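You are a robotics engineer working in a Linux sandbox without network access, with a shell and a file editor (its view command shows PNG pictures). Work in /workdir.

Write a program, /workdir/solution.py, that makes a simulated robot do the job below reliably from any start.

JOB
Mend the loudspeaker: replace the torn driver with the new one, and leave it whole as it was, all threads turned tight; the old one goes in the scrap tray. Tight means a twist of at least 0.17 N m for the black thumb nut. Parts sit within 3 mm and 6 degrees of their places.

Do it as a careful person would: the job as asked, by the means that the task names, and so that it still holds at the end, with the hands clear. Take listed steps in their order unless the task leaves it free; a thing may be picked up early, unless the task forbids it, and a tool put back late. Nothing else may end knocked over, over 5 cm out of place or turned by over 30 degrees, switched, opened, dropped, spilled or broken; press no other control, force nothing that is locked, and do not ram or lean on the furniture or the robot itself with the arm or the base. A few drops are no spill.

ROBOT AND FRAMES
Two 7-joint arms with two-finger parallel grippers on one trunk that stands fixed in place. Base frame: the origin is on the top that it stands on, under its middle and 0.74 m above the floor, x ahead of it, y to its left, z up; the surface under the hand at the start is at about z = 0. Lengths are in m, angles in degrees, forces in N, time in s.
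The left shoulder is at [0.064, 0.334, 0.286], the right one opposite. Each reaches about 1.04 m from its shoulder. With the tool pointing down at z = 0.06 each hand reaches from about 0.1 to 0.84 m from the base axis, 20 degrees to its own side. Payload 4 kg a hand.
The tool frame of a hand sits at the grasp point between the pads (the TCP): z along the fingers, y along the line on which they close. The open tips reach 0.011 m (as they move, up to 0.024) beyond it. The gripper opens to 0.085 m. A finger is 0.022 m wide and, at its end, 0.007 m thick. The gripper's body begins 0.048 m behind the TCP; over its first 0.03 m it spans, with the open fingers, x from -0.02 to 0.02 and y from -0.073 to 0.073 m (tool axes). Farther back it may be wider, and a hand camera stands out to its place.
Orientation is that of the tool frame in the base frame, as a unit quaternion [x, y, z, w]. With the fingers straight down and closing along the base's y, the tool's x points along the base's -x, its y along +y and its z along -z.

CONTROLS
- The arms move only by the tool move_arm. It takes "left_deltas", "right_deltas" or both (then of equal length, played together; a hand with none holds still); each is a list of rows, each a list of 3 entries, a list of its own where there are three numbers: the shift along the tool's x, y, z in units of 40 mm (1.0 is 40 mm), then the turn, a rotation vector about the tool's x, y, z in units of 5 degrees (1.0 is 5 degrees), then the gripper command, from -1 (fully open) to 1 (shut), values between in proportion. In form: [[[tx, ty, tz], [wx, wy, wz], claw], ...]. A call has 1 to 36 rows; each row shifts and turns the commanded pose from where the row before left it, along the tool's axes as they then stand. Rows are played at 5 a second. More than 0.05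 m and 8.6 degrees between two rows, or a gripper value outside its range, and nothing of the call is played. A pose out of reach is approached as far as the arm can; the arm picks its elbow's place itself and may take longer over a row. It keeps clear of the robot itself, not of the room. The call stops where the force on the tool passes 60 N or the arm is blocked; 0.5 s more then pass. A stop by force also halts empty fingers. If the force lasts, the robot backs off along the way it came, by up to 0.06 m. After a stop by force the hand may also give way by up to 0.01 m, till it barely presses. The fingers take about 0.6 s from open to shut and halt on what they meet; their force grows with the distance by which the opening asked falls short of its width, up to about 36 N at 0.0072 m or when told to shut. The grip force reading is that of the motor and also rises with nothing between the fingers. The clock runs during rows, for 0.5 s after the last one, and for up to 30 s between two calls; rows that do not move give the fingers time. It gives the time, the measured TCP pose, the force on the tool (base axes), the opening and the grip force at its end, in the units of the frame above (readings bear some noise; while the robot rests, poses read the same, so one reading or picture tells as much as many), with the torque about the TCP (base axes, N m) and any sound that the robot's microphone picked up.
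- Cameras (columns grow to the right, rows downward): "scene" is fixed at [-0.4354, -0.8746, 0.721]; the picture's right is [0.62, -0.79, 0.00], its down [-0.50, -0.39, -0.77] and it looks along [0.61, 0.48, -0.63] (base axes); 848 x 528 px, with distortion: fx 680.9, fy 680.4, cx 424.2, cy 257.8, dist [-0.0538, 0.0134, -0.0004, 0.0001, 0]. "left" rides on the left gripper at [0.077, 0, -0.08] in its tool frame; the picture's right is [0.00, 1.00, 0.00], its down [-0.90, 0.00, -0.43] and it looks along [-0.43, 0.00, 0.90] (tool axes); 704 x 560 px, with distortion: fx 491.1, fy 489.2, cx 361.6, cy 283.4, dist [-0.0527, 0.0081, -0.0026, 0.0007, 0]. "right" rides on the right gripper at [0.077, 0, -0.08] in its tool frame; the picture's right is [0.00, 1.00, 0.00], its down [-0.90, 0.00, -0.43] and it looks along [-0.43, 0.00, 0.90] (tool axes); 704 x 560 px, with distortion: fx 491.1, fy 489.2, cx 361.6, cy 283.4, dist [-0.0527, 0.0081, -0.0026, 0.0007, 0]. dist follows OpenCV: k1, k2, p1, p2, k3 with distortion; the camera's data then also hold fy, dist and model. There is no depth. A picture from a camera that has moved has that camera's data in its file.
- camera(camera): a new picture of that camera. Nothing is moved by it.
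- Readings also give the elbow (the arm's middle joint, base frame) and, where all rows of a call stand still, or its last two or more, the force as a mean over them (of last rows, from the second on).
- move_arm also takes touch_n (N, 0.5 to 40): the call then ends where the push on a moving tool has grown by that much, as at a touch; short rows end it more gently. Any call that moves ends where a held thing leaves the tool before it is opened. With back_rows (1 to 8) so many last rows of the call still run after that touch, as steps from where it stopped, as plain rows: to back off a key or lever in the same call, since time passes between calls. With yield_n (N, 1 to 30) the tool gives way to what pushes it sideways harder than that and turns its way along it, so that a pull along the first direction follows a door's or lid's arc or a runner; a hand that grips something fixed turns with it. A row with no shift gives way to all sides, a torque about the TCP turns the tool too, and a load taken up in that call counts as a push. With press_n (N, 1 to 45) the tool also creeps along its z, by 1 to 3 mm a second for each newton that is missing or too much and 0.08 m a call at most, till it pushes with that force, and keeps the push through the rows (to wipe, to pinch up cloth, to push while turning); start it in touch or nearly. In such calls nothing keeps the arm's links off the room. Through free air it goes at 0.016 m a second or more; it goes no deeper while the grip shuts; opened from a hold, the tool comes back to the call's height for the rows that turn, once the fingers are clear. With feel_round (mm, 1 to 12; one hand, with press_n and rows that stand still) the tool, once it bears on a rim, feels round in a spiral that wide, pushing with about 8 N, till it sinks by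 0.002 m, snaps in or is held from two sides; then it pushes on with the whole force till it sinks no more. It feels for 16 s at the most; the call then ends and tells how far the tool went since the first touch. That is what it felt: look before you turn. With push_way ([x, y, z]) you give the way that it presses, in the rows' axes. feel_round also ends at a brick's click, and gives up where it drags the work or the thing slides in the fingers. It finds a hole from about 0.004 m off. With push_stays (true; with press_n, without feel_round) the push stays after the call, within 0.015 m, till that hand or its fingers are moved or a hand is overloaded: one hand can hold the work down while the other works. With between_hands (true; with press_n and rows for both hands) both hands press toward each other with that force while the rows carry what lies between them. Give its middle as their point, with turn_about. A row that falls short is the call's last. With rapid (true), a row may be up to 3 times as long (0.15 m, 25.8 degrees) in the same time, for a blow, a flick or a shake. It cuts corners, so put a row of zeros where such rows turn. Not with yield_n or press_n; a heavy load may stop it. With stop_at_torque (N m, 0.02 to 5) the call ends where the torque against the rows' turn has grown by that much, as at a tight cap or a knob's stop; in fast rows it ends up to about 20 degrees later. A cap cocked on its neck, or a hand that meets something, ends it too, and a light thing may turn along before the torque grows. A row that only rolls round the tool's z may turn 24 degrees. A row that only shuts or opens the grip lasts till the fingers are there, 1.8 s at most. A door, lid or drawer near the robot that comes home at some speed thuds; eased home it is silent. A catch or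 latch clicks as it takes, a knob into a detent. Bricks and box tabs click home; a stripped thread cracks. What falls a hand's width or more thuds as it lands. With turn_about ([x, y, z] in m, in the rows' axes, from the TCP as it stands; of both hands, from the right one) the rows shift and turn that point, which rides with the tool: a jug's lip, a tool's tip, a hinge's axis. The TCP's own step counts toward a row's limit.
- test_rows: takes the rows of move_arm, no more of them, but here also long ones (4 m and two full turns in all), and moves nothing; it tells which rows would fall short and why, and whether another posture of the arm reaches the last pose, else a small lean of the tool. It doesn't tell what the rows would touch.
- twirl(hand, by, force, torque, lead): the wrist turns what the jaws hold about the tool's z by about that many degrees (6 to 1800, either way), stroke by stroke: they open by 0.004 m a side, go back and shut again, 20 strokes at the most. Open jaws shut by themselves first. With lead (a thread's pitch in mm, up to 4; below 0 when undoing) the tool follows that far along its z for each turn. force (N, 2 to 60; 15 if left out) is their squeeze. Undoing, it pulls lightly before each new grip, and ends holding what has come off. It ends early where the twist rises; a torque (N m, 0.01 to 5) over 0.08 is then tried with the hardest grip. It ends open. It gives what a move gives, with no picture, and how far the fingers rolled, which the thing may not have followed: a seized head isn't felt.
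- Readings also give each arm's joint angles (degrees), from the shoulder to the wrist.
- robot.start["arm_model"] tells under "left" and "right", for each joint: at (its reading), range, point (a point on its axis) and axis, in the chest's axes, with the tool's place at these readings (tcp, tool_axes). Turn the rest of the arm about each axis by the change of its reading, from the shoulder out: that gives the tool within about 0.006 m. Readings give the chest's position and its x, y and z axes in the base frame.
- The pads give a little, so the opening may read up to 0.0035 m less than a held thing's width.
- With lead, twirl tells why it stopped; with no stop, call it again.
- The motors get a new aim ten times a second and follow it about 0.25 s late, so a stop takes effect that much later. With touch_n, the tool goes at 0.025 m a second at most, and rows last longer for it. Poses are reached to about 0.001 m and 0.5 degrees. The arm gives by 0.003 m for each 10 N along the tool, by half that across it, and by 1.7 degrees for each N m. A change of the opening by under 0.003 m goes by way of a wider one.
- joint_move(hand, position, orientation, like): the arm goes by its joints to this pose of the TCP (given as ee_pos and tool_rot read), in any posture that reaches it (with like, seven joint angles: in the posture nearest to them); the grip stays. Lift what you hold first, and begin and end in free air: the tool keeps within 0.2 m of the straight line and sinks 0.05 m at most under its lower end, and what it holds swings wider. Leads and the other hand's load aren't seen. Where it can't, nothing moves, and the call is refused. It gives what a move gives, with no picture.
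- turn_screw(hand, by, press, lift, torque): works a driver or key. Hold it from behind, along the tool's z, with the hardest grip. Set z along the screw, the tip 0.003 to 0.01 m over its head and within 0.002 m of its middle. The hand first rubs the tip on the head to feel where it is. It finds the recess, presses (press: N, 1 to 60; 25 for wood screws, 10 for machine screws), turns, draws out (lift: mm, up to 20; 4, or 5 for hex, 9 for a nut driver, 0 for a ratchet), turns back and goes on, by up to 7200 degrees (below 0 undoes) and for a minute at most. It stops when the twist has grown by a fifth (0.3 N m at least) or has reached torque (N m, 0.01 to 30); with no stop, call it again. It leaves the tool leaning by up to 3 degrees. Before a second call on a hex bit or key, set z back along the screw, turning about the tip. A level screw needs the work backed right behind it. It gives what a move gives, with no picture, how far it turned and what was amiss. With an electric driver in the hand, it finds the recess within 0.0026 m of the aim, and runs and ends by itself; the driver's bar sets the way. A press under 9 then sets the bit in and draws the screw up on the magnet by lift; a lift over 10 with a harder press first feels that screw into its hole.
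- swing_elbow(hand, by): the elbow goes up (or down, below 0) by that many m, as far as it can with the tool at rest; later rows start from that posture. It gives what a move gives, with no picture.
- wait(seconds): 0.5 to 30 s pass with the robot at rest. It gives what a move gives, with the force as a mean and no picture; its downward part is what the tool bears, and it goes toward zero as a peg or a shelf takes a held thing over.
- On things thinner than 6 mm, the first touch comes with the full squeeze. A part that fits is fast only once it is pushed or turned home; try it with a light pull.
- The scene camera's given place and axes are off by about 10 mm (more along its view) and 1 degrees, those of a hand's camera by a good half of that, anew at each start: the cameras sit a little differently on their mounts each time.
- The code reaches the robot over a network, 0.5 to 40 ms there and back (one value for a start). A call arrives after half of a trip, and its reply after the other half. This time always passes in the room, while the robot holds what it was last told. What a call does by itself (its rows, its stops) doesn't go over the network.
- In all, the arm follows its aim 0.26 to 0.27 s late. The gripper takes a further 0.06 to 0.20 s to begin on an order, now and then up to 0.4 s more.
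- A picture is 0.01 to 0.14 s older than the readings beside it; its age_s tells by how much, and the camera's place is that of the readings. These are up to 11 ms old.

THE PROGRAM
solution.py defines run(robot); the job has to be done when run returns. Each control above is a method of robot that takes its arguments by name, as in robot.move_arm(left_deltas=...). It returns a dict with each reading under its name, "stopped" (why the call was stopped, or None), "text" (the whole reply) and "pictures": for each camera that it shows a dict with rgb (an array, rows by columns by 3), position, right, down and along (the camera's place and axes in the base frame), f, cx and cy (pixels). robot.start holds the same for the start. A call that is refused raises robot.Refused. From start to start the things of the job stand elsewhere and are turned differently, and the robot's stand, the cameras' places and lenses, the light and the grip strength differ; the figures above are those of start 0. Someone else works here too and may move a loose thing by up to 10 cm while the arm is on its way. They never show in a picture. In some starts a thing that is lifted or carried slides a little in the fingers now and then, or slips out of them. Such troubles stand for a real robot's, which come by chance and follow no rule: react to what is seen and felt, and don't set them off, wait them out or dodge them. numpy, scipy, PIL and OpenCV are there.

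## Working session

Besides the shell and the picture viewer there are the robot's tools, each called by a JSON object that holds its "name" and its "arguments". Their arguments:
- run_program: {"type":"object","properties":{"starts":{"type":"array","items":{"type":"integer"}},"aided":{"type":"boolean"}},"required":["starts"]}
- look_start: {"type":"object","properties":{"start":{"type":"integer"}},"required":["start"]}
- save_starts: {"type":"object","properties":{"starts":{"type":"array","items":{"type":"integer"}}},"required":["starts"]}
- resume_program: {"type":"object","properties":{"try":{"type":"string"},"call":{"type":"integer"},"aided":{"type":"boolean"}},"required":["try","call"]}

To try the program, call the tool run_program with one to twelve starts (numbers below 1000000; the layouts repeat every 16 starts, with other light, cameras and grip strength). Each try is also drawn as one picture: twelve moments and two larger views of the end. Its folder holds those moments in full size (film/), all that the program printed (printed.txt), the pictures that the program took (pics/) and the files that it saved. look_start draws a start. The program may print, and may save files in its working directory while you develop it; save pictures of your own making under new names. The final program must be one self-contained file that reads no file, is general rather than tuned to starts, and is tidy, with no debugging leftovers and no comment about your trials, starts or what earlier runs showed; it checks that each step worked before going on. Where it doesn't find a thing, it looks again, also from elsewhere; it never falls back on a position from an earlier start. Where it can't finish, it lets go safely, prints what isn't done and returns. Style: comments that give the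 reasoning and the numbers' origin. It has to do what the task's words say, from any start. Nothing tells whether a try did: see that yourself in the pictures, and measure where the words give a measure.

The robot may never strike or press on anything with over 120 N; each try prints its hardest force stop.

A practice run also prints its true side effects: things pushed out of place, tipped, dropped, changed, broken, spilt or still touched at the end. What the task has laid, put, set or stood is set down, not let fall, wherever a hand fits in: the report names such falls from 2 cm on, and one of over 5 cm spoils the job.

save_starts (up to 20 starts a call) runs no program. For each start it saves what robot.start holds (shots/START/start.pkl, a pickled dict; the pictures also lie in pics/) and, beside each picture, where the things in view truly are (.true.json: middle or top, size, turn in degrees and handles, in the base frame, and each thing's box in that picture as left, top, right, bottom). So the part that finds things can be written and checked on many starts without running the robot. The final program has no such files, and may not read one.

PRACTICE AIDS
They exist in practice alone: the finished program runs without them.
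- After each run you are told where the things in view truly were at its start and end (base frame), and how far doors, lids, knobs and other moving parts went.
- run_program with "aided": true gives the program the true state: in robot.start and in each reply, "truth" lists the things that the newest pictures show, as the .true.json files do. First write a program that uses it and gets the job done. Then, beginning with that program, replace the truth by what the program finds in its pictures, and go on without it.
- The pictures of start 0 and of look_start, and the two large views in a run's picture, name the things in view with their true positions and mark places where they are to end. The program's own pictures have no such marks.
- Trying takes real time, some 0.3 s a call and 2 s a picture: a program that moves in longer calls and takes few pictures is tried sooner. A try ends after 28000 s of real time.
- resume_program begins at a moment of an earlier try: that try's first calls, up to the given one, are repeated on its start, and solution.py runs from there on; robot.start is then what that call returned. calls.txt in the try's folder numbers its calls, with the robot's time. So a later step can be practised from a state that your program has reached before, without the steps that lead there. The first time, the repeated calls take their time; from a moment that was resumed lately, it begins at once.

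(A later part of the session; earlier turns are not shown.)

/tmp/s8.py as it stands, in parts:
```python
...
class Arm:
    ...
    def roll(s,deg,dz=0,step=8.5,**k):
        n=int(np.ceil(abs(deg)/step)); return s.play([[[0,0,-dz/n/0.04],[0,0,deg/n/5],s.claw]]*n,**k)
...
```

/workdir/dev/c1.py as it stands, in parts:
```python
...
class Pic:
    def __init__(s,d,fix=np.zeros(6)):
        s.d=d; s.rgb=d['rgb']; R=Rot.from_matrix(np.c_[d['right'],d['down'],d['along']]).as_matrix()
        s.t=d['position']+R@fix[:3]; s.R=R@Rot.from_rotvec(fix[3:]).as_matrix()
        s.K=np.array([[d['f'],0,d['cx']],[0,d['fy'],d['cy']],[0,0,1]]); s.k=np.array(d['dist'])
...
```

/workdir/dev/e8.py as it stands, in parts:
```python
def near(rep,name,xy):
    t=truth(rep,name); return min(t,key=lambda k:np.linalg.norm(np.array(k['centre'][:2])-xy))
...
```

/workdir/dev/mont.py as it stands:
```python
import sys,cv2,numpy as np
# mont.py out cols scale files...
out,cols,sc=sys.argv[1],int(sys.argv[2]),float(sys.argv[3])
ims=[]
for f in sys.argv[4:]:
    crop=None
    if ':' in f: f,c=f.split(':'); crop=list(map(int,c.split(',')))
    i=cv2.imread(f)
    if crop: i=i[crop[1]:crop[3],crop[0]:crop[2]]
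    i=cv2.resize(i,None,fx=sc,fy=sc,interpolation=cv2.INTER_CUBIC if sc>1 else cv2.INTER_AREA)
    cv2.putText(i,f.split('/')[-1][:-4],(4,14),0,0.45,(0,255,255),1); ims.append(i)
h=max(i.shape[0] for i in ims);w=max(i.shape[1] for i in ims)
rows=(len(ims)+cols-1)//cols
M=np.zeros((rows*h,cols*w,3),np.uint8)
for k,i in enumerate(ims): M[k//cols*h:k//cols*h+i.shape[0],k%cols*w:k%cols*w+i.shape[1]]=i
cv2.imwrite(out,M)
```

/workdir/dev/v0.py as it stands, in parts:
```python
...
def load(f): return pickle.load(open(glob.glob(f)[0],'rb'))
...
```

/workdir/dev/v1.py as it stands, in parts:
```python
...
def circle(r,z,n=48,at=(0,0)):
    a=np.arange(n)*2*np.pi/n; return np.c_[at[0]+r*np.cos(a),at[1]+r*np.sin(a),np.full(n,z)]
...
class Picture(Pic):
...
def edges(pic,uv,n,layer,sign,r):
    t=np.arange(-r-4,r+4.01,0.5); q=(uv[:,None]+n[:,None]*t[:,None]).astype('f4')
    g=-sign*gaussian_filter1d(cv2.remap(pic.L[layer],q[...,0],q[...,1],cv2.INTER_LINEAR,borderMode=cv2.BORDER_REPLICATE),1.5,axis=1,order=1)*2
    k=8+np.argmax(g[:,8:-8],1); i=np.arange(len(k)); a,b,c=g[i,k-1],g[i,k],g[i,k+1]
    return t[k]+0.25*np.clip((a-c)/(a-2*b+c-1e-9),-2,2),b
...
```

```bash
cd /workdir; cat > /tmp/o.py <<'E'
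import sys,json,os; sys.path.insert(0,'dev')
from v1 import *
def samp(p,P):
    u=np.round(p.px(P)).astype(int); ok=(u>=0).all(1)&(u[:,0]<p.rgb.shape[1])&(u[:,1]<p.rgb.shape[0]); u=u[ok]
    return [np.median(p.L[k][u[:,1],u[:,0]]) for k in('warm','red')]+[np.median(p.rgb.mean(2)[u[:,1],u[:,0]])] if len(u) else [np.nan]*3
for i in sorted(map(int,os.listdir('shots'))):
    S=pickle.load(open(f'shots/{i}/start.pkl','rb')); p=Picture(S['pictures']['scene']); T={t['name']:t for t in json.load(open(f'shots/{i}/pics/000_scene.true.json'))['things']}
    def box(n,f):
        if n not in T: return [np.nan]*3
        l,t,r,b=T[n]['box']; W=p.L['warm'][t:b,l:r];R=p.L['red'][t:b,l:r];M=p.rgb.mean(2)[t:b,l:r]; m=f(W,R)
        return [np.median(W[m]),np.median(R[m]),np.median(M[m])] if m.any() else [np.nan]*3
    c=np.array(T['loudspeaker cabinet']['centre']); P=np.concatenate([circle(r,0,at=c) for r in (0.13,0.16,0.19,0.22)])
    u=np.round(p.px(P)).astype(int); u=u[(u>=0).all(1)&(u[:,0]<848)&(u[:,1]<528)]; w=p.L['warm'][u[:,1],u[:,0]]
    print(i,'wood %.2f %.2f %3.0f'%tuple(box('loudspeaker cabinet',lambda W,R:W>0.22)),'yel %.2f %.2f %3.0f'%tuple(box('new driver',lambda W,R:W>0.4)),'red %.2f %.2f %3.0f'%tuple(box('scrap tray',lambda W,R:R>0.3)),'leaf %.3f %.3f %3.0f'%tuple(box('loudspeaker leaflet',lambda W,R:W<1)),'table',np.percentile(w,[10,25,50])*100,[ (np.array(S[s+'_ee_pos'])*100).round().astype(int).tolist()+[round(S[s+'_joint angles'][2]),round(S[s+'_joint angles'][6])] for s in('left','right')] if i<16 else '')
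E
python /tmp/o.py
```

```text
0 wood 0.31 0.12 117 yel 0.48 0.06 138 red 0.60 0.56  93 leaf 0.009 0.000 140 table [-6.4  -6.16 -5.46] [[46, -4, 38, 6, 139], [46, -59, 30, 34, -135]]
1 wood 0.35 0.15  78 yel 0.49 0.10 128 red 0.57 0.53  84 leaf 0.084 0.043 120 table [1.56 1.85 2.16] [[46, -7, 38, 0, 135], [42, -47, 38, 63, -145]]
2 wood 0.32 0.12  92 yel 0.47 0.06 123 red 0.55 0.52  88 leaf 0.027 0.005 133 table [-4.24 -3.99 -3.18] [[45, -7, 38, 0, 135], [45, -60, 31, 28, -135]]
3 wood 0.34 0.13  92 yel 0.48 0.07 140 red 0.57 0.53  84 leaf 0.052 0.017 119 table [-2.   -1.65 -1.16] [[45, -8, 30, 3, 135], [41, -43, 32, 89, -137]]
4 wood 0.31 0.13  82 yel 0.46 0.07 123 red 0.60 0.57  74 leaf 0.015 0.006 114 table [-6.16 -5.56 -1.27] [[46, -3, 38, 0, 138], [39, -49, 31, 39, -147]]
5 wood 0.33 0.14  89 yel 0.49 0.09 110 red 0.50 0.47  60 leaf nan nan nan table [-0.13  0.1   3.16] [[37, 49, 36, 19, -151], [38, 1, 28, 0, 133]]
6 wood 0.35 0.15  67 yel 0.48 0.09  91 red 0.57 0.53  67 leaf 0.059 0.025  95 table [-0.87 -0.45  1.91] [[45, -7, 38, 2, 136], [36, -52, 36, 29, -144]]
7 wood 0.35 0.14  74 yel 0.50 0.08 106 red 0.56 0.52  78 leaf 0.047 0.014 111 table [-0.94 -0.61 -0.06] [[46, -6, 36, -2, 135], [42, -58, 30, 24, -137]]
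8 wood 0.37 0.15  71 yel 0.50 0.10  88 red 0.63 0.58  67 leaf 0.085 0.036 107 table [1.21 1.45 2.34] [[46, -1, 36, 2, 141], [45, -53, 35, 42, -141]]
9 wood 0.39 0.16  78 yel 0.52 0.09 106 red 0.62 0.56  70 leaf 0.073 0.021 105 table [0.44 0.76 1.67] [[54, -4, 31, -4, 141], [37, -51, 38, 34, -146]]
10 wood 0.35 0.15  72 yel 0.50 0.09 103 red 0.56 0.51  69 leaf 0.063 0.027 105 table [-0.24  0.07  0.56] [[54, -8, 28, 6, 141], [43, -53, 33, 32, -142]]Traceback (most recent call last):
  File "/tmp/o.py", line 14, in <module>
    print(i,'wood %.2f %.2f %3.0f'%tuple(box('loudspeaker cabinet',lambda W,R:W>0.22)),'yel %.2f %.2f %3.0f'%tuple(box('new driver',lambda W,R:W>0.4)),'red %.2f %.2f %3.0f'%tuple(box('scrap tray',lambda W,R:R>0.3)),'leaf %.3f %.3f %3.0f'%tuple(box('loudspeaker leaflet',lambda W,R:W<1)),'table',np.percentile(w,[10,25,50])*100,[ (np.array(S[s+'_ee_pos'])*100).round().astype(int).tolist()+[round(S[s+'_joint angles'][2]),round(S[s+'_joint angles'][6])] for s in('left','right')] if i<16 else '')
                                                                                                                                                                                   ~~~^^^^^^^^^^^^^^^^^^^^^^^^^^^^^^^
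  File "/tmp/o.py", line 10, in box
    l,t,r,b=T[n]['box']; W=p.L['warm'][t:b,l:r];R=p.L['red'][t:b,l:r];M=p.rgb.mean(2)[t:b,l:r]; m=f(W,R)
            ~~~~^^^^^^^
KeyError: 'box'
```

```bash
cd /workdir; sed -i "s/if n not in T: return/if n not in T or 'box' not in T[n]: return/; s/for i in sorted(map(int,os.listdir('shots'))):/for i in sorted(map(int,os.listdir('shots')))[11:]:/" /tmp/o.py; python /tmp/o.py; python dev/mont.py /tmp/m.png 6 0.4 $(for i in 0 1 2 5 6 7 8 11 12 27 21 15; do echo shots/$i/pics/000_left.png shots/$i/pics/000_right.png; done)
```

```text
11 wood 0.32 0.12  99 yel 0.52 0.08 119 red nan nan nan leaf nan nan nan table [-0.65 -0.38 -0.08] [[54, -1, 31, -8, 142], [40, -52, 36, 37, -144]]
12 wood 0.33 0.14  82 yel nan nan nan red 0.53 0.49  81 leaf nan nan nan table [-1.14 -0.9   0.49] [[46, -4, 38, 0, 137], [38, -51, 38, 33, -145]]
13 wood 0.35 0.15  82 yel 0.52 0.09 110 red 0.53 0.49  84 leaf 0.077 0.031 105 table [0.77 0.98 1.37] [[45, -7, 38, 1, 135], [37, -45, 38, 19, -157]]
14 wood 0.35 0.14  77 yel 0.53 0.08 107 red 0.60 0.55  70 leaf 0.056 0.016  97 table [-0.66 -0.42  0.22] [[45, -8, 31, -23, 126], [38, -50, 38, 35, -147]]
15 wood 0.31 0.12  73 yel 0.46 0.06 116 red 0.59 0.55  63 leaf 0.021 -0.002 105 table [-5.61 -5.36 -4.76] [[46, -4, 38, -1, 137], [42, -48, 28, 48, -142]]
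16 wood 0.29 0.12  90 yel 0.48 0.07 107 red 0.57 0.55  73 leaf nan nan nan table [-6.77 -6.44 -5.42] 
17 wood 0.32 0.13  81 yel 0.47 0.08 111 red 0.59 0.55  58 leaf 0.035 0.017 104 table [-4.53 -4.22 -3.75] 
18 wood 0.37 0.14  62 yel 0.51 0.09  97 red 0.57 0.51  61 leaf 0.084 0.021  96 table [1.39 1.63 2.89] 
19 wood 0.36 0.14  71 yel 0.53 0.09 118 red 0.61 0.55  70 leaf 0.071 0.024 109 table [0.23 0.47 1.  ] 
20 wood 0.40 0.17 107 yel nan nan nan red 0.64 0.57  94 leaf 0.142 0.061 131 table [7.42 7.95 9.99] 
21 wood 0.37 0.14  78 yel 0.52 0.09  91 red 0.61 0.56  75 leaf nan nan nan table [1.2  1.48 2.  ] 
22 wood 0.42 0.19  76 yel 0.58 0.13 122 red 0.64 0.58  71 leaf 0.121 0.067  99 table [6.09 6.37 7.11] 
23 wood 0.33 0.12  85 yel 0.51 0.06 128 red 0.57 0.53  74 leaf 0.024 -0.002 115 table [-4.92 -4.58 -3.96] 
24 wood 0.28 0.11  80 yel 0.46 0.05 107 red 0.54 0.52  71 leaf -0.010 -0.013 102 table [-8.97 -8.67 -8.05] 
25 wood 0.35 0.14  83 yel 0.48 0.07 109 red 0.61 0.56  78 leaf 0.046 0.013 112 table [-2.53 -2.16  0.85] 
26 wood 0.36 0.14  80 yel 0.51 0.08 140 red 0.58 0.53  82 leaf 0.068 0.019 133 table [-0.15  0.14  1.12] 
27 wood 0.29 0.12 105 yel 0.51 0.07 130 red nan nan nan leaf nan nan nan table [-3.68 -3.48 -3.16] 
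28 wood 0.37 0.16  93 yel nan nan nan red 0.59 0.54  93 leaf nan nan nan table [2.61 2.84 4.53] 
31 wood 0.29 0.12  99 yel 0.51 0.07 139 red 0.55 0.52  75 leaf 0.028 0.011 136 table [-3.8  -3.6  -3.16] 
37 wood 0.37 0.15  71 yel 0.51 0.10 106 red 0.60 0.55  63 leaf nan nan nan table [1.79 2.06 2.42] 
43 wood 0.37 0.14  75 yel 0.51 0.09 109 red nan nan nan leaf nan nan nan table [1.5  1.72 1.95] 
44 wood 0.35 0.15  58 yel 0.45 0.07  86 red 0.55 0.52  59 leaf 0.035 0.010  96 table [-4.1  -3.68 -1.42] 
53 wood 0.31 0.12  87 yel 0.49 0.07 106 red 0.56 0.52  80 leaf nan nan nan table [-3.68 -3.45 -2.12] 
59 wood 0.34 0.14  92 yel 0.52 0.09 117 red nan nan nan leaf nan nan nan table [0.01 0.21 0.46] 
60 wood 0.37 0.15 109 yel nan nan nan red 0.55 0.50  95 leaf nan nan nan table [3.35 3.62 4.45] 
```

View /tmp/m.png

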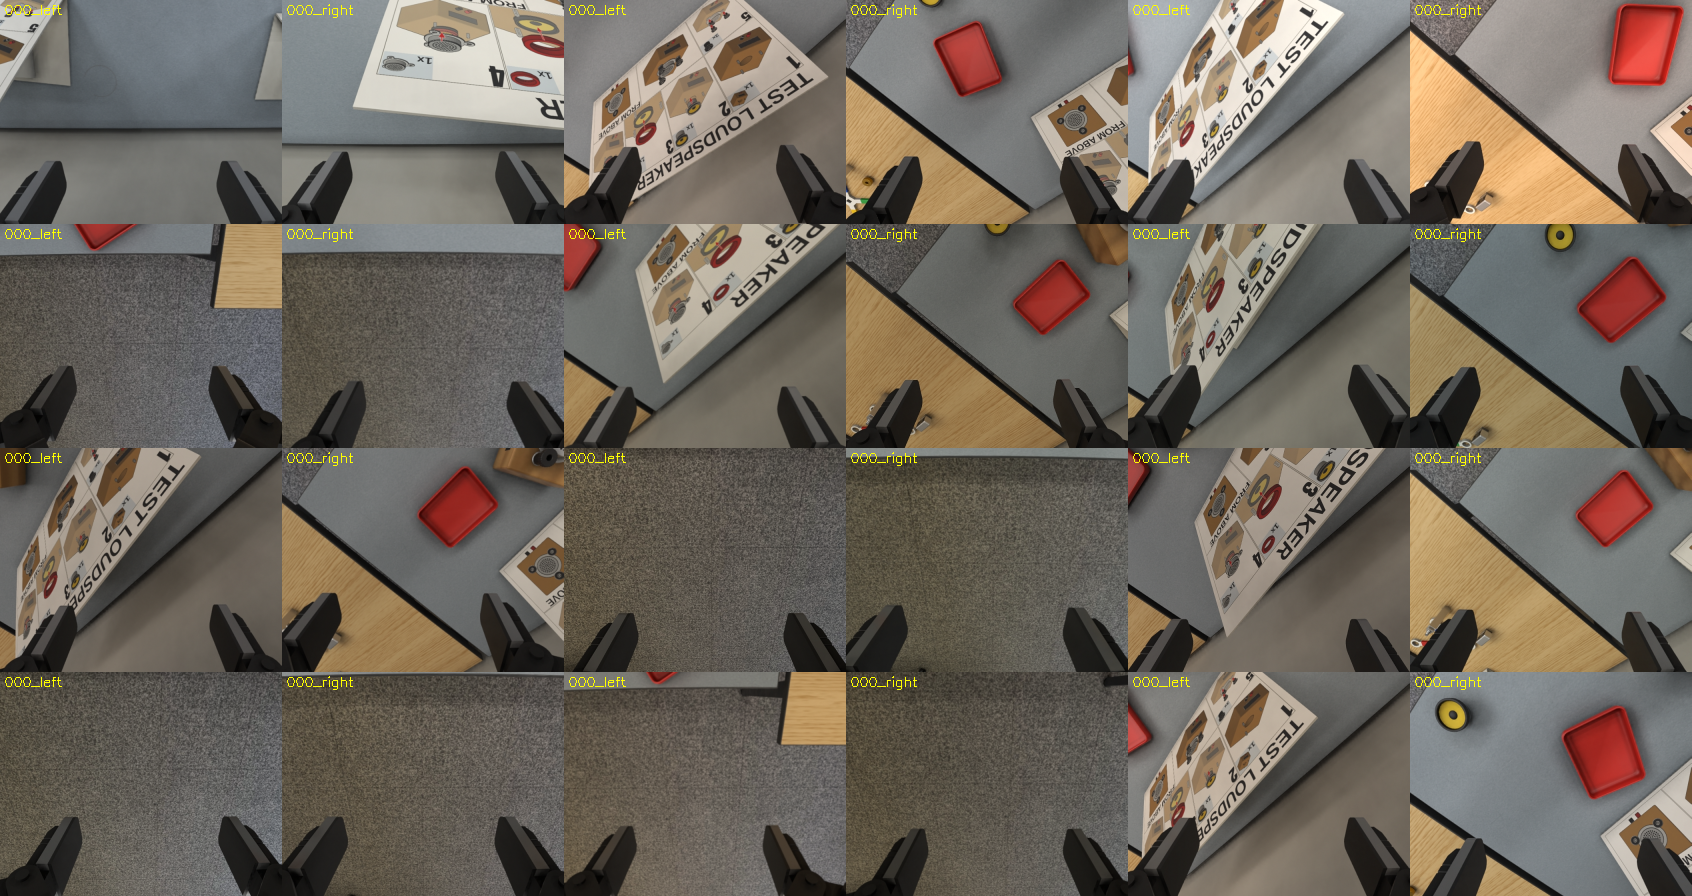

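```bash
cd /workdir; cat > dev/src/a_head.py <<'E'
"""Mend the loudspeaker: swap its torn driver for the new one.

From the bottom up it is made of cabinet, driver, spacer ring, grille and three thumb nuts.
The nuts, the grille and the ring are parked on the table, the torn driver goes into the scrap
tray, and all is put together again round the new driver.

Lengths are in m and angles in degrees, in the robot's base frame. A tool pose is the row
(x, y, z, yaw, tilt), see down(). The parts' sizes were measured in close-up pictures.
"""
import re
from dataclasses import dataclass
from functools import cached_property

import cv2
import numpy as np
from scipy import ndimage
from scipy.optimize import least_squares
from scipy.spatial import cKDTree
from scipy.spatial.transform import Rotation

UP = np.array([0.0, 0.0, 1.0])


class Trouble(Exception):
    """A step did not work; the text says what was seen or felt."""


class Dropped(Trouble):
    """The fingers no longer hold their part."""


# ---------------------------------------------------------------- geometry

def wrap(angle, period=360):
    return (angle + period / 2) % period - period / 2


def length(vectors):
    return np.linalg.norm(vectors, axis=-1)


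def heading(angle):
    return np.stack([np.cos(np.radians(angle)), np.sin(np.radians(angle))], -1)


def bearing(vectors):
    return np.degrees(np.arctan2(vectors[..., 1], vectors[..., 0]))


def spin(yaw):
    return Rotation.from_euler("z", yaw, degrees=True).as_matrix()


def down(yaw, tilt=0.0):
    """Axes of a tool that points down with its camera towards yaw, tilted about the line on
    which the fingers close. Tilted so, the pads still lie flat on an upright round part."""
    angles = np.stack(np.broadcast_arrays(yaw, 180.0, tilt), -1)
    return Rotation.from_euler("ZXY", angles, degrees=True).as_matrix()


def circle(radius, z, at=(0, 0), count=48):
    return np.c_[np.add(at, radius * heading(np.arange(count) * 360 / count)), np.full(count, z)]


def drum(radius, low, high, at=(0, 0)):
    return np.r_[circle(radius, low, at), circle(radius, high, at)]


def block(xs, ys, zs):
    return np.stack(np.meshgrid(xs, ys, zs, indexing="ij"), -1).reshape(-1, 3)


def rounded_box(half, height, radius):
    steps = np.linspace(0, 90, 4)
    corner = np.array([[*np.cos(np.radians(v)) * heading(u), np.sin(np.radians(v))]
                       for u in steps for v in steps])
    corner = corner * radius + np.array([half, half, height / 2]) - radius
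    return np.concatenate([corner * s for s in block(*[(-1, 1)] * 3)]) + UP * height / 2


# ---------------------------------------------------------------- the things of the job

@dataclass
class Outline:
    """An edge that a thing shows: the rim of the union of some convex pieces, or (window) of
    what is seen through all of them. The picture's layer is higher inside if sign is 1,
    lower if it is -1, and either if it is 0."""
    pieces: list
    layer: str
    sign: int
    window: bool = False


@dataclass(eq=False)
class Kind:
    """A sort of part, in a frame at its foot with z up along its axis."""
    outlines: list
    radius: float       # of all of it
    height: float
    width: float        # where it is gripped
    grip: float         # how high above its foot the finger ends grip it
    floor: float        # how low a tilted finger's corner may come there
    seat: float         # height of its foot in the loudspeaker
    entry: float        # height of its foot where it first could catch on the way in


CABINET_HALF, CABINET_TOP, STUD_TOP = 0.0651, 0.085, 0.102
STUDS = 0.044 * heading(np.array([90, 210, 330]))    # the terminals face the cabinet's -y
BOX = Outline([rounded_box(CABINET_HALF, CABINET_TOP, 0.0042)], "warm", 1)
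BARE_STUDS = Outline([np.r_[drum(0.0029, CABINET_TOP, 0.1012, s), circle(0.0021, STUD_TOP, s)]
                      for s in STUDS], "warm", -1)
TRAY_HALF, TRAY_RIM, TRAY_FLOOR = np.array([0.07, 0.055]), 0.025, 0.004
TRAY = Outline([np.concatenate([circle(0.010, z, (TRAY_HALF - inset) * s[:2], 16)
                                for z, inset in ((0, 0.015), (TRAY_RIM, 0.010))
                                for s in block((-1, 1), (-1, 1), 0)])], "red", 1)

# The nut's seat is where it rests on the start of its thread; six turns of 1 mm take it home.
# The finger ends grip it 3 mm above the grille's top, over which they sweep as it turns.
NUT_HOME, NUT_TURNS, PITCH, NUT_GRIP_Z = 0.089, 6, 0.001, 0.112
NUT = Kind([Outline([drum(0.0086, 0, 0.021), drum(0.0124, 0.021, 0.030)], "light", -1),
            Outline([circle(0.0043, 0.030)], "light", -1)],
           radius=0.0125, height=0.030, width=0.0245, grip=0.017, floor=0.017,
           seat=0.095, entry=STUD_TOP)
# A driver hangs in the cabinet's hole by its rim, which begins 26 mm above its foot.
DRIVER = Kind([Outline([np.r_[drum(0.0248, 0.026, 0.0362), circle(0.024, 0.037)]], "light", -1),
               Outline([circle(0.0221, 0.037), circle(0.0204, 0.0319)], "light", 1, True)],
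              radius=0.025, height=0.037, width=0.050, grip=0.029, floor=0.0282,
              seat=0.059, entry=CABINET_TOP)
MAGNET = drum(0.0165, 0, 0.026)
# The ring's lowest 4 mm sit inside the driver's rim: fingers that went lower would take both.
RING = Kind([Outline([np.r_[drum(0.025, 0.004, 0.0124), circle(0.0244, 0.013)]], "red", 1),
             Outline([circle(0.018, 0.0127), circle(0.0171, 0.0003)], "red", -1, True)],
            radius=0.025, height=0.013, width=0.050, grip=0.0057, floor=0.002,
            seat=0.092, entry=0.096)
# The grille is a cup with three lugs and, on its top, 61 holes in rings of 1, 6, 12, 18, 24.
LUGS = Outline([drum(0.009, 0, 0.004, s) for s in STUDS]
               + [drum(0.033, 0, 0.004), drum(0.0288, 0, 0.024)], "light", 0)
GRILLE = Kind([LUGS], radius=0.053, height=0.024, width=0.0578, grip=0.007, floor=0.0062,
              seat=CABINET_TOP, entry=STUD_TOP)
DOT_STEP = 0.00504
DOTS = np.concatenate([circle(DOT_STEP * k, GRILLE.height, count=max(1, 6 * k))
                       for k in range(5)]) @ spin(90).T


@dataclass(eq=False)
class Part:
    name: str
    kind: Kind
    foot: np.ndarray = None     # where it was last seen or set down
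    yaw: float = 0.0
    socket: np.ndarray = None   # its place in the cabinet's frame, while it is mounted


E
cat > dev/src/b_vision.py <<'E'
# ---------------------------------------------------------------- pictures

class Picture:
    """A picture with its camera. mount is the correction of a hand camera's seat: a shift
    and a rotation vector (radians) in the camera's axes."""

    def __init__(self, data, mount=np.zeros(6)):
        self.data = data
        self.size = np.array(data["rgb"].shape[1::-1])
        self.focal = np.array([data["f"], data.get("fy", data["f"])])
        self.middle = np.array([data["cx"], data["cy"]])
        self.dist = np.array(data.get("dist", np.zeros(5)), float)
        self.hidden = np.zeros(data["rgb"].shape[:2], np.uint8)
        self.remount(mount)

    def remount(self, mount):
        given = Rotation.from_matrix(np.c_[self.data["right"], self.data["down"], self.data["along"]])
        self.place = np.array(self.data["position"]) + given.apply(mount[:3])
        self.axes = (given * Rotation.from_rotvec(mount[3:])).as_matrix()

    def ideal(self, points):
        """Where points would show without the lens's distortion, in focal lengths."""
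        seen = (points - self.place) @ self.axes
        return seen[..., :2] / np.maximum(seen[..., 2:], 0.005)

    def pixel(self, points):
        x, y = np.moveaxis(self.ideal(points), -1, 0)
        k1, k2, p1, p2, k3 = self.dist
        r = np.minimum(x * x + y * y, 2)
        gain = 1 + r * (k1 + r * (k2 + r * k3))
        return self.middle + self.focal * np.stack(
            [x * gain + 2 * p1 * x * y + p2 * (r + 2 * x * x),
             y * gain + p1 * (r + 2 * y * y) + 2 * p2 * x * y], -1)

    def rays(self, pixels):
        matrix = np.r_[np.c_[np.diag(self.focal), self.middle], [UP]]
        ideal = cv2.undistortPoints(np.reshape(pixels, (-1, 1, 2)), matrix, self.dist)[:, 0]
        return np.c_[ideal, np.ones(len(ideal))] @ self.axes.T

    def sample(self, image, points, outside=0.0):
        """The image's values where points show, and outside where they are not in view."""
        pixels = np.rint(self.pixel(points))
        inside = ((pixels >= 3) & (pixels < self.size - 3)).all(-1)
        column, row = np.moveaxis(np.clip(pixels, 0, self.size - 1).astype(int), -1, 0)
        return np.where(inside & (self.hidden[row, column] == 0), image[row, column], outside)

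    def shows(self, points):
        return self.sample(self.hidden, points, 1) == 0

    def cover(self, pieces):
        """The pixels taken up by convex pieces, with a seam of 3 px for blur."""
        mask = np.zeros_like(self.hidden)
        for piece in pieces:
            corners = np.clip(self.pixel(piece), -5000, 5000).astype(np.int32)
            cv2.fillConvexPoly(mask, cv2.convexHull(corners), 1)
        return cv2.dilate(mask, np.ones((7, 7), np.uint8))

    @cached_property
    def layers(self):
        """Ratios of colours, which shade and exposure leave alone, and the brightness."""
        r, g, b = cv2.split(cv2.GaussianBlur(self.data["rgb"].astype(np.float32), (0, 0), 0.8))
        grey = (r + g + b) / 3
        return {"warm": (r - b) / (r + b + 20), "red": (r - g) / (r + g + 20), "grey": grey,
                "light": grey / (cv2.GaussianBlur(grey, (0, 0), 8) + 10)}

    # Under any of the lights, (warm, red) is about (0.35, 0.14) for the cabinet's wood,
    # (0.5, 0.08) for the new cone and (0.58, 0.53) for tray and ring; greys stay under 0.15.
    @cached_property
    def wood(self):
        warm, red = self.layers["warm"], self.layers["red"]
        return (warm > 0.2) & (red > 0.27 * warm) & (red < 0.62 * warm)

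    @cached_property
    def yellow(self):
        return (self.layers["warm"] > 0.33) & (self.layers["red"] < 0.29 * self.layers["warm"])

    @cached_property
    def red(self):
        return self.layers["red"] > 0.33

    def darkness(self, span):
        """How much darker a pixel is than what lies round it, for spots under span px."""
        grey = self.layers["grey"]
        return 1 - grey / (2 + cv2.morphologyEx(grey, cv2.MORPH_CLOSE, np.ones((span, span), np.uint8)))

    @cached_property
    def dots(self):
        """The middles of all small, dark, roundish spots."""
        _, _, stats, middles = cv2.connectedComponentsWithStats((self.darkness(23) > 0.35).astype(np.uint8))
        area = stats[:, cv2.CC_STAT_AREA]
        box = stats[:, cv2.CC_STAT_WIDTH] * stats[:, cv2.CC_STAT_HEIGHT]
        return middles[(area > 8) & (area < 350) & (area > 0.6 * box)]

    @cached_property
    def smooth(self):
        """Pixels without pattern or edge: the table has neither, floor and print have."""
        rough = cv2.GaussianBlur(np.abs(cv2.Laplacian(self.layers["light"], -1, ksize=3)), (0, 0), 2)
        return rough < max(0.05, 2 * np.percentile(rough, 20))

    @cached_property
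    def tone(self):
        return cv2.GaussianBlur(self.layers["warm"], (0, 0), 2)

    def table(self, tone):
        """Pixels of bare table, whose warmth in this camera is tone. Paper, wall and robot
        are warmer by about 0.06; shadows take away less than half of the light."""
        mask = self.smooth & (np.abs(self.tone - tone) < 0.032) & (self.hidden == 0)
        if not mask.any():
            return mask
        shade = self.layers["grey"] / np.median(self.layers["grey"][mask])
        return mask & (shade > 0.55) & (shade < 1.5)


def table_tone(pictures, probes):
    """The table's warmth, from probes most of which lie on it. It is the bluest thing there."""
    values = np.concatenate([p.sample(np.where(p.smooth & (p.layers["grey"] > 45), p.tone, np.nan),
                                      probes, np.nan) for p in pictures])
    values = values[values < 0.15]
    if len(values) < 20:
        return None
    return np.median(values[np.abs(values - np.percentile(values, 20)) < 0.025])


def silhouette(picture, piece):
    """A convex piece's rim as the camera sees it: its corners, those that follow them, and
    the outward normals in the picture."""
    ideal = picture.ideal(piece)
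    first = cv2.convexHull(ideal.astype(np.float32), returnPoints=False)[:, 0]
    second = np.roll(first, -1)
    along = ideal[second] - ideal[first]
    return first, second, along[:, ::-1] * (1, -1) / (length(along)[:, None] + 1e-12)


def rim_points(picture, outline, axes, foot):
    """Points on an outline, 4 px apart, in the thing's frame, with their normals."""
    placed = [piece @ axes.T + foot for piece in outline.pieces]
    rims = [silhouette(picture, piece) for piece in placed]
    points, normals = [], []
    for own, (first, second, normal) in enumerate(rims):
        ideal = picture.ideal(placed[own])
        run = np.r_[0, np.cumsum(length(ideal[second] - ideal[first]) * picture.focal[0] + 1e-9)]
        marks = np.arange(0, run[-1], max(4, run[-1] / 400))
        side = np.searchsorted(run, marks, "right") - 1
        part = ((marks - run[side]) / np.diff(run)[side])[:, None]
        local = outline.pieces[own][first[side]] * (1 - part) + outline.pieces[own][second[side]] * part
        seen = picture.ideal(local @ axes.T + foot)
        keep = np.ones(len(local), bool)
        for other, (corners, _, outward) in enumerate(rims):
            if other != own:
                beyond = ((seen[:, None] - picture.ideal(placed[other][corners])) * outward).sum(-1)
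                beyond = beyond.max(1) * picture.focal[0]
                keep &= beyond < -1 if outline.window else beyond > 1
        points.append(local[keep])
        normals.append(normal[side][keep])
    return np.concatenate(points), np.concatenate(normals)


def edge_offsets(picture, outline, pixels, normals, reach):
    """How far out along each normal the picture has its edge (px); nan where it has none."""
    if not len(pixels):
        return np.zeros(0)
    steps = np.arange(-reach - 3, reach + 3.1, 0.5)
    lines = (pixels[:, None] + normals[:, None] * steps[:, None]).astype(np.float32)
    values = cv2.remap(picture.layers[outline.layer], lines[..., 0], lines[..., 1],
                       cv2.INTER_LINEAR, borderMode=cv2.BORDER_REPLICATE)
    fall = -2 * ndimage.gaussian_filter1d(values, 1.5, axis=1, order=1)
    fall = outline.sign * fall if outline.sign else np.abs(fall)
    peak = (fall >= np.roll(fall, 1, 1)) & (fall >= np.roll(fall, -1, 1)) & (np.abs(steps) <= reach)
    # Of two edges the nearer one is liked better. Grain alone stays under 0.015 a pixel.
    merit = np.where(peak & (fall > 0.018), fall * (1 - 0.4 * (steps / reach) ** 2), 0)
    best = np.clip(merit.argmax(1), 1, len(steps) - 2)
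    before, at, after = (fall[np.arange(len(best)), best + k] for k in (-1, 0, 1))
    offsets = steps[best] + 0.25 * (before - after) / np.minimum(before - 2 * at + after, -1e-9)
    return np.where(merit.max(1) > 0, offsets, np.nan)


def fit(picture, outlines, place, guess, leeway, reach=14):
    """Lay outlines onto the picture's edges. place(values) gives the thing's axes and foot;
    the values stay within about leeway of guess. Returns them and, for each outline, the
    share of its visible points that lie on an edge (0 if hardly any are visible)."""
    guess, leeway = np.array(guess, float), np.array(leeway, float)
    scaled = np.zeros(len(guess))

    def project(points, scaled):
        axes, foot = place(guess + scaled * leeway)
        return picture.pixel(points @ axes.T + foot)

    def measure(span):
        axes, foot = place(guess + scaled * leeway)
        for outline in outlines:
            points, normals = rim_points(picture, outline, axes, foot)
            visible = picture.shows(points @ axes.T + foot)
            points, normals = points[visible], normals[visible]
            yield points, normals, edge_offsets(picture, outline, project(points, scaled), normals, span)

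    for span in (reach, reach, reach / 2, 4, 3):
        points, normals, offsets = map(np.concatenate, zip(*measure(span)))
        found = ~np.isnan(offsets)
        points, normals, offsets = points[found], normals[found], offsets[found]
        start = project(points, scaled)
        slope = np.stack([((project(points, scaled + 0.01 * unit) - start) * normals).sum(1) / 0.01
                          for unit in np.eye(len(guess))], 1)
        step = np.zeros(len(guess))
        for scale in np.geomspace(span, span / 4, 5):    # points far off the rest fade out
            weight = 1 / (1 + ((offsets - slope @ step) / scale) ** 2) ** 2
            step = np.linalg.solve((slope.T * weight) @ slope + np.eye(len(guess)),
                                   (slope.T * weight) @ offsets - scaled)
        scaled = scaled + step
    shares = [np.mean(np.abs(offsets) < 1.5) if len(offsets) > 5 else 0.0 for _, _, offsets in measure(3)]
    return guess + scaled * leeway, np.array(shares)


def standing(z):
    """place() for an upright thing with its foot at height z; the values are x, y (and yaw)."""
    return lambda values: (spin(values[2] if len(values) > 2 else 0), np.array([*values[:2], z]))


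def match_dots(picture, axes, foot, reach):
    """Find the grille's holes within reach of where a pose has them. Returns the grille's
    shift and turn in that pose's frame, and the matched DOTS with their pixels; or None."""
    if len(picture.dots) < 30:
        return None
    eye, rays = (picture.place - foot) @ axes, picture.rays(picture.dots) @ axes
    spots = (eye + rays * (GRILLE.height - eye[2]) / rays[:, 2:])[:, :2]
    tree, best = cKDTree(spots), None
    pattern = np.c_[DOTS[:, :2], np.ones(len(DOTS))]
    crowded = tree.query_ball_point(spots, 4.6 * DOT_STEP, return_length=True) >= 30
    for middle in spots[crowded & (length(spots) < reach)]:
        # Round the middle hole lies a hexagon, which gives the scale and the turn.
        gaps, nearest = tree.query(middle, 7)
        six = np.exp(6j * np.radians(bearing(spots[nearest[1:]] - middle))).sum()
        turn, scale = np.degrees(np.angle(six)) / 6 - 30, gaps[1:].mean() / DOT_STEP
        turn = wrap(turn, 60)
        if not 0.8 < scale < 1.2:
            continue
        mapping = np.r_[scale * spin(turn)[:2, :2].T, [middle]]
        for count in (19, 37, 61, 61):
            gaps, nearest = tree.query(pattern[:count] @ mapping)
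            hit = np.flatnonzero(gaps < 0.0011)
            if len(hit) < 10:
                break
            mapping = np.linalg.lstsq(pattern[hit], spots[nearest[hit]], rcond=None)[0]
        if len(hit) >= (34 if best is None else len(best[2]) + 1):
            best = middle, turn, DOTS[hit], picture.dots[nearest[hit]]
    return best


def fit_dots(picture, place, guess, leeway, points, pixels):
    def errors(scaled):
        axes, foot = place(guess + scaled * leeway)
        return np.r_[(picture.pixel(points @ axes.T + foot) - pixels).ravel(), scaled]
    return guess + least_squares(errors, np.zeros(len(guess)), loss="soft_l1").x * leeway


def seeds(picture, image, z, size, near, reach, least):
    """Places within reach of near where a patch of that size at height z is rich in image."""
    step = size / 6
    line = np.arange(-reach, reach + step, step)
    grid = block(near[0] + line, near[1] + line, z)
    rich = ndimage.uniform_filter(picture.sample(image, grid).reshape(len(line), -1), 5).ravel()
    rich[length(grid[:, :2] - near[:2]) > reach] = 0
    found = []
    while rich.max() > least and len(found) < 12:
        best = grid[rich.argmax(), :2]
        patch = (length(grid[:, :2] - best) < 0.7 * size) & (rich > 0.9 * rich.max())
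        found.append(grid[patch, :2].mean(0))
        rich[length(grid[:, :2] - best) < size] = 0
    return found


def beside(picture, outline, axes, foot, distance):
    """Points that show that far outside an outline (inside, if distance is below 0)."""
    points, normals = rim_points(picture, outline, axes, foot)
    keep = slice(None, None, max(1, len(points) // 40))
    return points[keep] @ axes.T + foot + distance * normals[keep] @ picture.axes[:, :2].T


def find_boxes(picture, outline, colour, table, near, reach, period):
    """Cabinets or trays within reach of near, as (score, (x, y, yaw)), the best first. The
    colour must fill the outline, and round it must be table: that rules out the leaflet's
    drawings and the wooden table next door. period is the shape's symmetry."""
    found = []
    shifts = block(*[np.arange(-0.06, 0.061, 0.006)] * 2, 0)[:, None]
    around = table.astype(np.float32) - colour
    for seed in seeds(picture, colour, 0.7 * outline.pieces[0][:, 2].max(), 0.1, near, reach, 0.25):
        best = (0, None)
        for yaw in range(0, period, 10):
            inner, outer = (beside(picture, outline, spin(yaw), np.r_[seed, 0], d) for d in (-0.007, 0.011))
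            score = (np.maximum(picture.sample(around, outer + shifts, 0.2).mean(1), 0)
                     * picture.sample(colour, inner + shifts, 0.4).mean(1))
            if score.max() > best[0]:
                best = score.max(), np.r_[seed + shifts[score.argmax(), 0, :2], yaw]
        if best[0] > 0.15:
            found.append(best)
    return sorted(found, key=lambda item: -item[0])


def fit_part(picture, kind, foot, yaw=0.0, reach=14):
    """Foot and yaw of an upright part close to foot, or None."""
    if kind is GRILLE:
        match = match_dots(picture, spin(yaw), foot, reach * 0.0006)
        if match is None:
            return None
        guess = np.r_[foot[:2] + spin(yaw)[:2, :2] @ match[0], yaw + match[1]]
        values = fit_dots(picture, standing(foot[2]), guess, np.array([0.01, 0.01, 10]), *match[2:])
        # The holes repeat every 60 degrees and the lugs every 120: see which way these lie.
        turns = (0, -60 * np.sign(match[1] or 1))
        lugs = [fit(picture, [Outline(LUGS.pieces, "light", 0)], standing(foot[2]), values + (0, 0, turn),
                    (1e-5, 1e-5, 0.01), 4)[1][0] for turn in turns]
        return np.r_[values[:2], foot[2]], values[2] + turns[int(lugs[1] > lugs[0] + 0.08)]
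    values, shares = fit(picture, kind.outlines, standing(foot[2]), foot[:2], (0.01, 0.01), reach)
    return (np.r_[values, foot[2]], yaw) if shares.min() > 0.55 else None


E
cat > dev/lib.py <<'E'
import glob,pickle,json,os,time
exec(''.join(open(f).read() for f in sorted(glob.glob('/workdir/dev/src/[a-y]_*.py'))))
np.set_printoptions(precision=2, suppress=True, linewidth=200)
def load(f): return pickle.load(open(sorted(glob.glob(f))[0],'rb'))
def gamma(p): return (255*(p.data['rgb'][:,:,::-1]/255.)**0.75).astype('u1')
def tile(ims,cols,sc,out='/tmp/m.png'):
    ims=[cv2.resize(i,None,fx=sc,fy=sc,interpolation=cv2.INTER_AREA) for i in ims]; h=max(i.shape[0] for i in ims); w=max(i.shape[1] for i in ims)
    M=np.zeros((-(-len(ims)//cols)*h,cols*w,3),'u1')
    for k,i in enumerate(ims): M[k//cols*h:k//cols*h+i.shape[0],k%cols*w:k%cols*w+i.shape[1]]=i
    cv2.imwrite(out,M)
def draw(im,p,outlines,axes,foot,col=(0,255,0)):
    for o in outlines:
        for u in p.pixel(rim_points(p,o,axes,foot)[0]@axes.T+foot): cv2.circle(im,tuple(np.clip(np.rint(u),-9,9999).astype(int).tolist()),1,col,-1)
    return im
def truths(i):
    d={}
    for j in [k for k in map(int,os.listdir('/workdir/shots')) if k%16==i%16]:
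      for f in ('scene','left','right'):
        for x in json.load(open(f'/workdir/shots/{j}/pics/000_{f}.true.json'))['things']:
            if 'centre' in x: d[x['name']]=x
    return d
E
cat > /tmp/o.py <<'E'
exec(open('dev/lib.py').read())
probes=np.concatenate([circle(r,0,c) for r in (0.08,0.12,0.16,0.2,0.25) for c in ((0.06,0.33),(0.06,-0.33),(0,0))])
ims=[]
for i in sorted(map(int,os.listdir('shots'))):
    t0=time.time(); p=Picture(pickle.load(open(f'shots/{i}/start.pkl','rb'))['pictures']['scene']); T=truths(i)
    tone=table_tone([p],probes); tb=p.table(tone)
    c=find_boxes(p,BOX,p.wood,tb,np.array([0.2,0]),0.95,90); t=find_boxes(p,TRAY,p.red,tb,np.array([0.2,0]),0.95,180)
    def e(c,n,per): return ' '.join('%.2f(%.0f,%.0f)'%(s,1000*length(v[:2]-T[n]['centre'][:2]),wrap(v[2]-T[n]['yaw'],per)) for s,v in c) if n in T else c
    print(i,'%.3f'%tone,'cab',e(c,'loudspeaker cabinet',90),'| tray',e(t,'scrap tray',180),'%.1fs'%(time.time()-t0))
    im=gamma(p); im[tb]=im[tb]*0.6+np.array([0,100,0]); ims.append(im)
tile([ims[k] for k in (0,1,2,3,5,6,8,9,11,12,13,20,22,24,27,30)],4,0.5)
E
python /tmp/o.py
```

```text
0 -0.068 cab 0.67(16,1) 0.65(18,1) 0.64(16,1) | tray 0.36(27,2) 1.6s
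1 0.015 cab 0.74(16,-2) | tray 0.48(40,-2) 0.22(44,-32) 1.1s
2 -0.043 cab 0.27(39,-6) | tray 0.47(53,0) 0.47(48,0) 1.3s
3 -0.021 cab 0.67(17,1) | tray 0.53(22,-3) 0.30(30,-3) 1.3s
4 -0.065 cab 0.48(4,-6) 0.47(7,-6) 0.24(3,4) | tray 0.92(17,-3) 0.37(28,-3) 1.4s
5 0.000 cab  | tray  0.9s
6 -0.012 cab 0.43(47,2) | tray 0.64(52,5) 1.2s
7 -0.003 cab 0.58(46,1) 0.56(42,1) 0.16(497,-9) | tray 0.62(39,-5) 1.1s
8 0.011 cab 0.45(25,-6) 0.42(32,-6) 0.16(112,14) | tray 0.88(35,-5) 0.86(34,-5) 1.4s
9 0.001 cab 0.60(9,4) 0.55(7,4) 0.40(6,4) | tray 0.93(8,1) 0.38(20,1) 1.5s
10 -0.003 cab 0.57(16,3) | tray 0.43(13,5) 1.3s
11 -0.002 cab 0.74(8,6) 0.61(15,6) | tray [(np.float64(0.9736841917037964), array([ 0.12,  0.16, 40.  ]))] 1.1s
12 -0.010 cab  | tray 0.36(23,5) 0.20(74,5) 1.5s
13 0.008 cab 0.63(9,-5) 0.60(8,-5) 0.54(9,-5) | tray 0.88(6,5) 1.1s
14 -0.012 cab 0.76(36,0) 0.69(41,0) 0.27(38,-10) 0.16(516,0) 0.15(623,20) | tray 0.84(27,-3) 0.38(7,-3) 0.33(24,-3) 1.8s
15 -0.056 cab 0.47(21,-2) 0.46(22,-2) 0.22(30,-2) | tray 0.62(15,4) 0.30(27,-86) 1.5s
16 -0.069 cab 0.58(20,1) 0.53(20,1) 0.25(29,1) 0.17(822,-9) | tray 0.55(11,2) 0.30(20,2) 1.3s
17 -0.042 cab 0.80(29,-2) | tray 0.22(26,-2) 1.3s
18 0.013 cab 0.41(23,4) 0.39(26,4) | tray 0.90(20,0) 0.85(20,0) 0.35(1,-90) 1.6s
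19 -0.002 cab 0.66(16,1) 0.51(19,-9) 0.19(71,31) 0.17(564,21) | tray 0.73(17,-3) 0.25(42,87) 1.5s
20 0.075 cab 0.77(18,4) | tray 0.81(20,-3) 0.32(35,87) 1.4s
21 0.015 cab 0.63(22,3) | tray 0.37(34,10) 0.36(18,0) 1.7s
22 0.059 cab 0.69(9,2) | tray 0.80(6,-5) 0.43(11,5) 1.6s
23 -0.047 cab 0.70(30,1) 0.65(29,1) 0.36(18,11) | tray 0.93(18,-5) 0.6s
24 -0.086 cab 0.42(24,-6) 0.37(29,-16) 0.29(27,-16) 0.18(450,34) | tray 0.82(26,5) 1.3s
25 -0.028 cab 0.30(14,4) 0.29(13,4) | tray 0.40(8,1) 0.37(8,1) 1.2s
26 0.001 cab 0.59(27,3) 0.49(28,3) 0.37(33,13) 0.25(90,23) | tray 1.00(17,5) 0.29(47,5) 1.2s
27 -0.034 cab 0.78(4,-4) 0.76(3,-4) | tray [(np.float64(0.9868420958518982), array([ 0.14,  0.16, 40.  ]))] 0.9s
28 0.029 cab 0.49(20,-9) | tray 0.40(23,-5) 1.6s
31 -0.039 cab 0.75(15,-2) | tray 0.72(21,4) 0.19(19,-6) 1.3s
37 0.022 cab 0.47(24,3) | tray 0.35(25,0) 0.16(42,-90) 1.4s
43 0.019 cab 0.59(8,-4) 0.55(12,-4) 0.31(95,-4) 0.19(628,-24) | tray [(np.float64(0.9487179487179487), array([ 0.13,  0.18, 40.  ])), (np.float64(0.35374151241211665), array([ 0.16,  0.2 , 40.  ]))] 1.6s
44 -0.043 cab 0.27(11,1) 0.16(69,-9) | tray 0.75(18,-5) 0.49(16,-5) 0.35(27,5) 1.5s
53 -0.036 cab  | tray 0.40(31,0) 0.39(32,0) 1.5s
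59 0.003 cab 0.67(13,6) 0.63(10,6) 0.30(33,6) 0.18(600,36) 0.15(615,-34) | tray [(np.float64(0.9350649118423462), array([ 0.14,  0.17, 40.  ])), (np.float64(0.3750000149011612), array([ 0.17,  0.19, 40.  ]))] 1.3s
60 0.034 cab  | tray 0.26(24,-85) 1.4s
```

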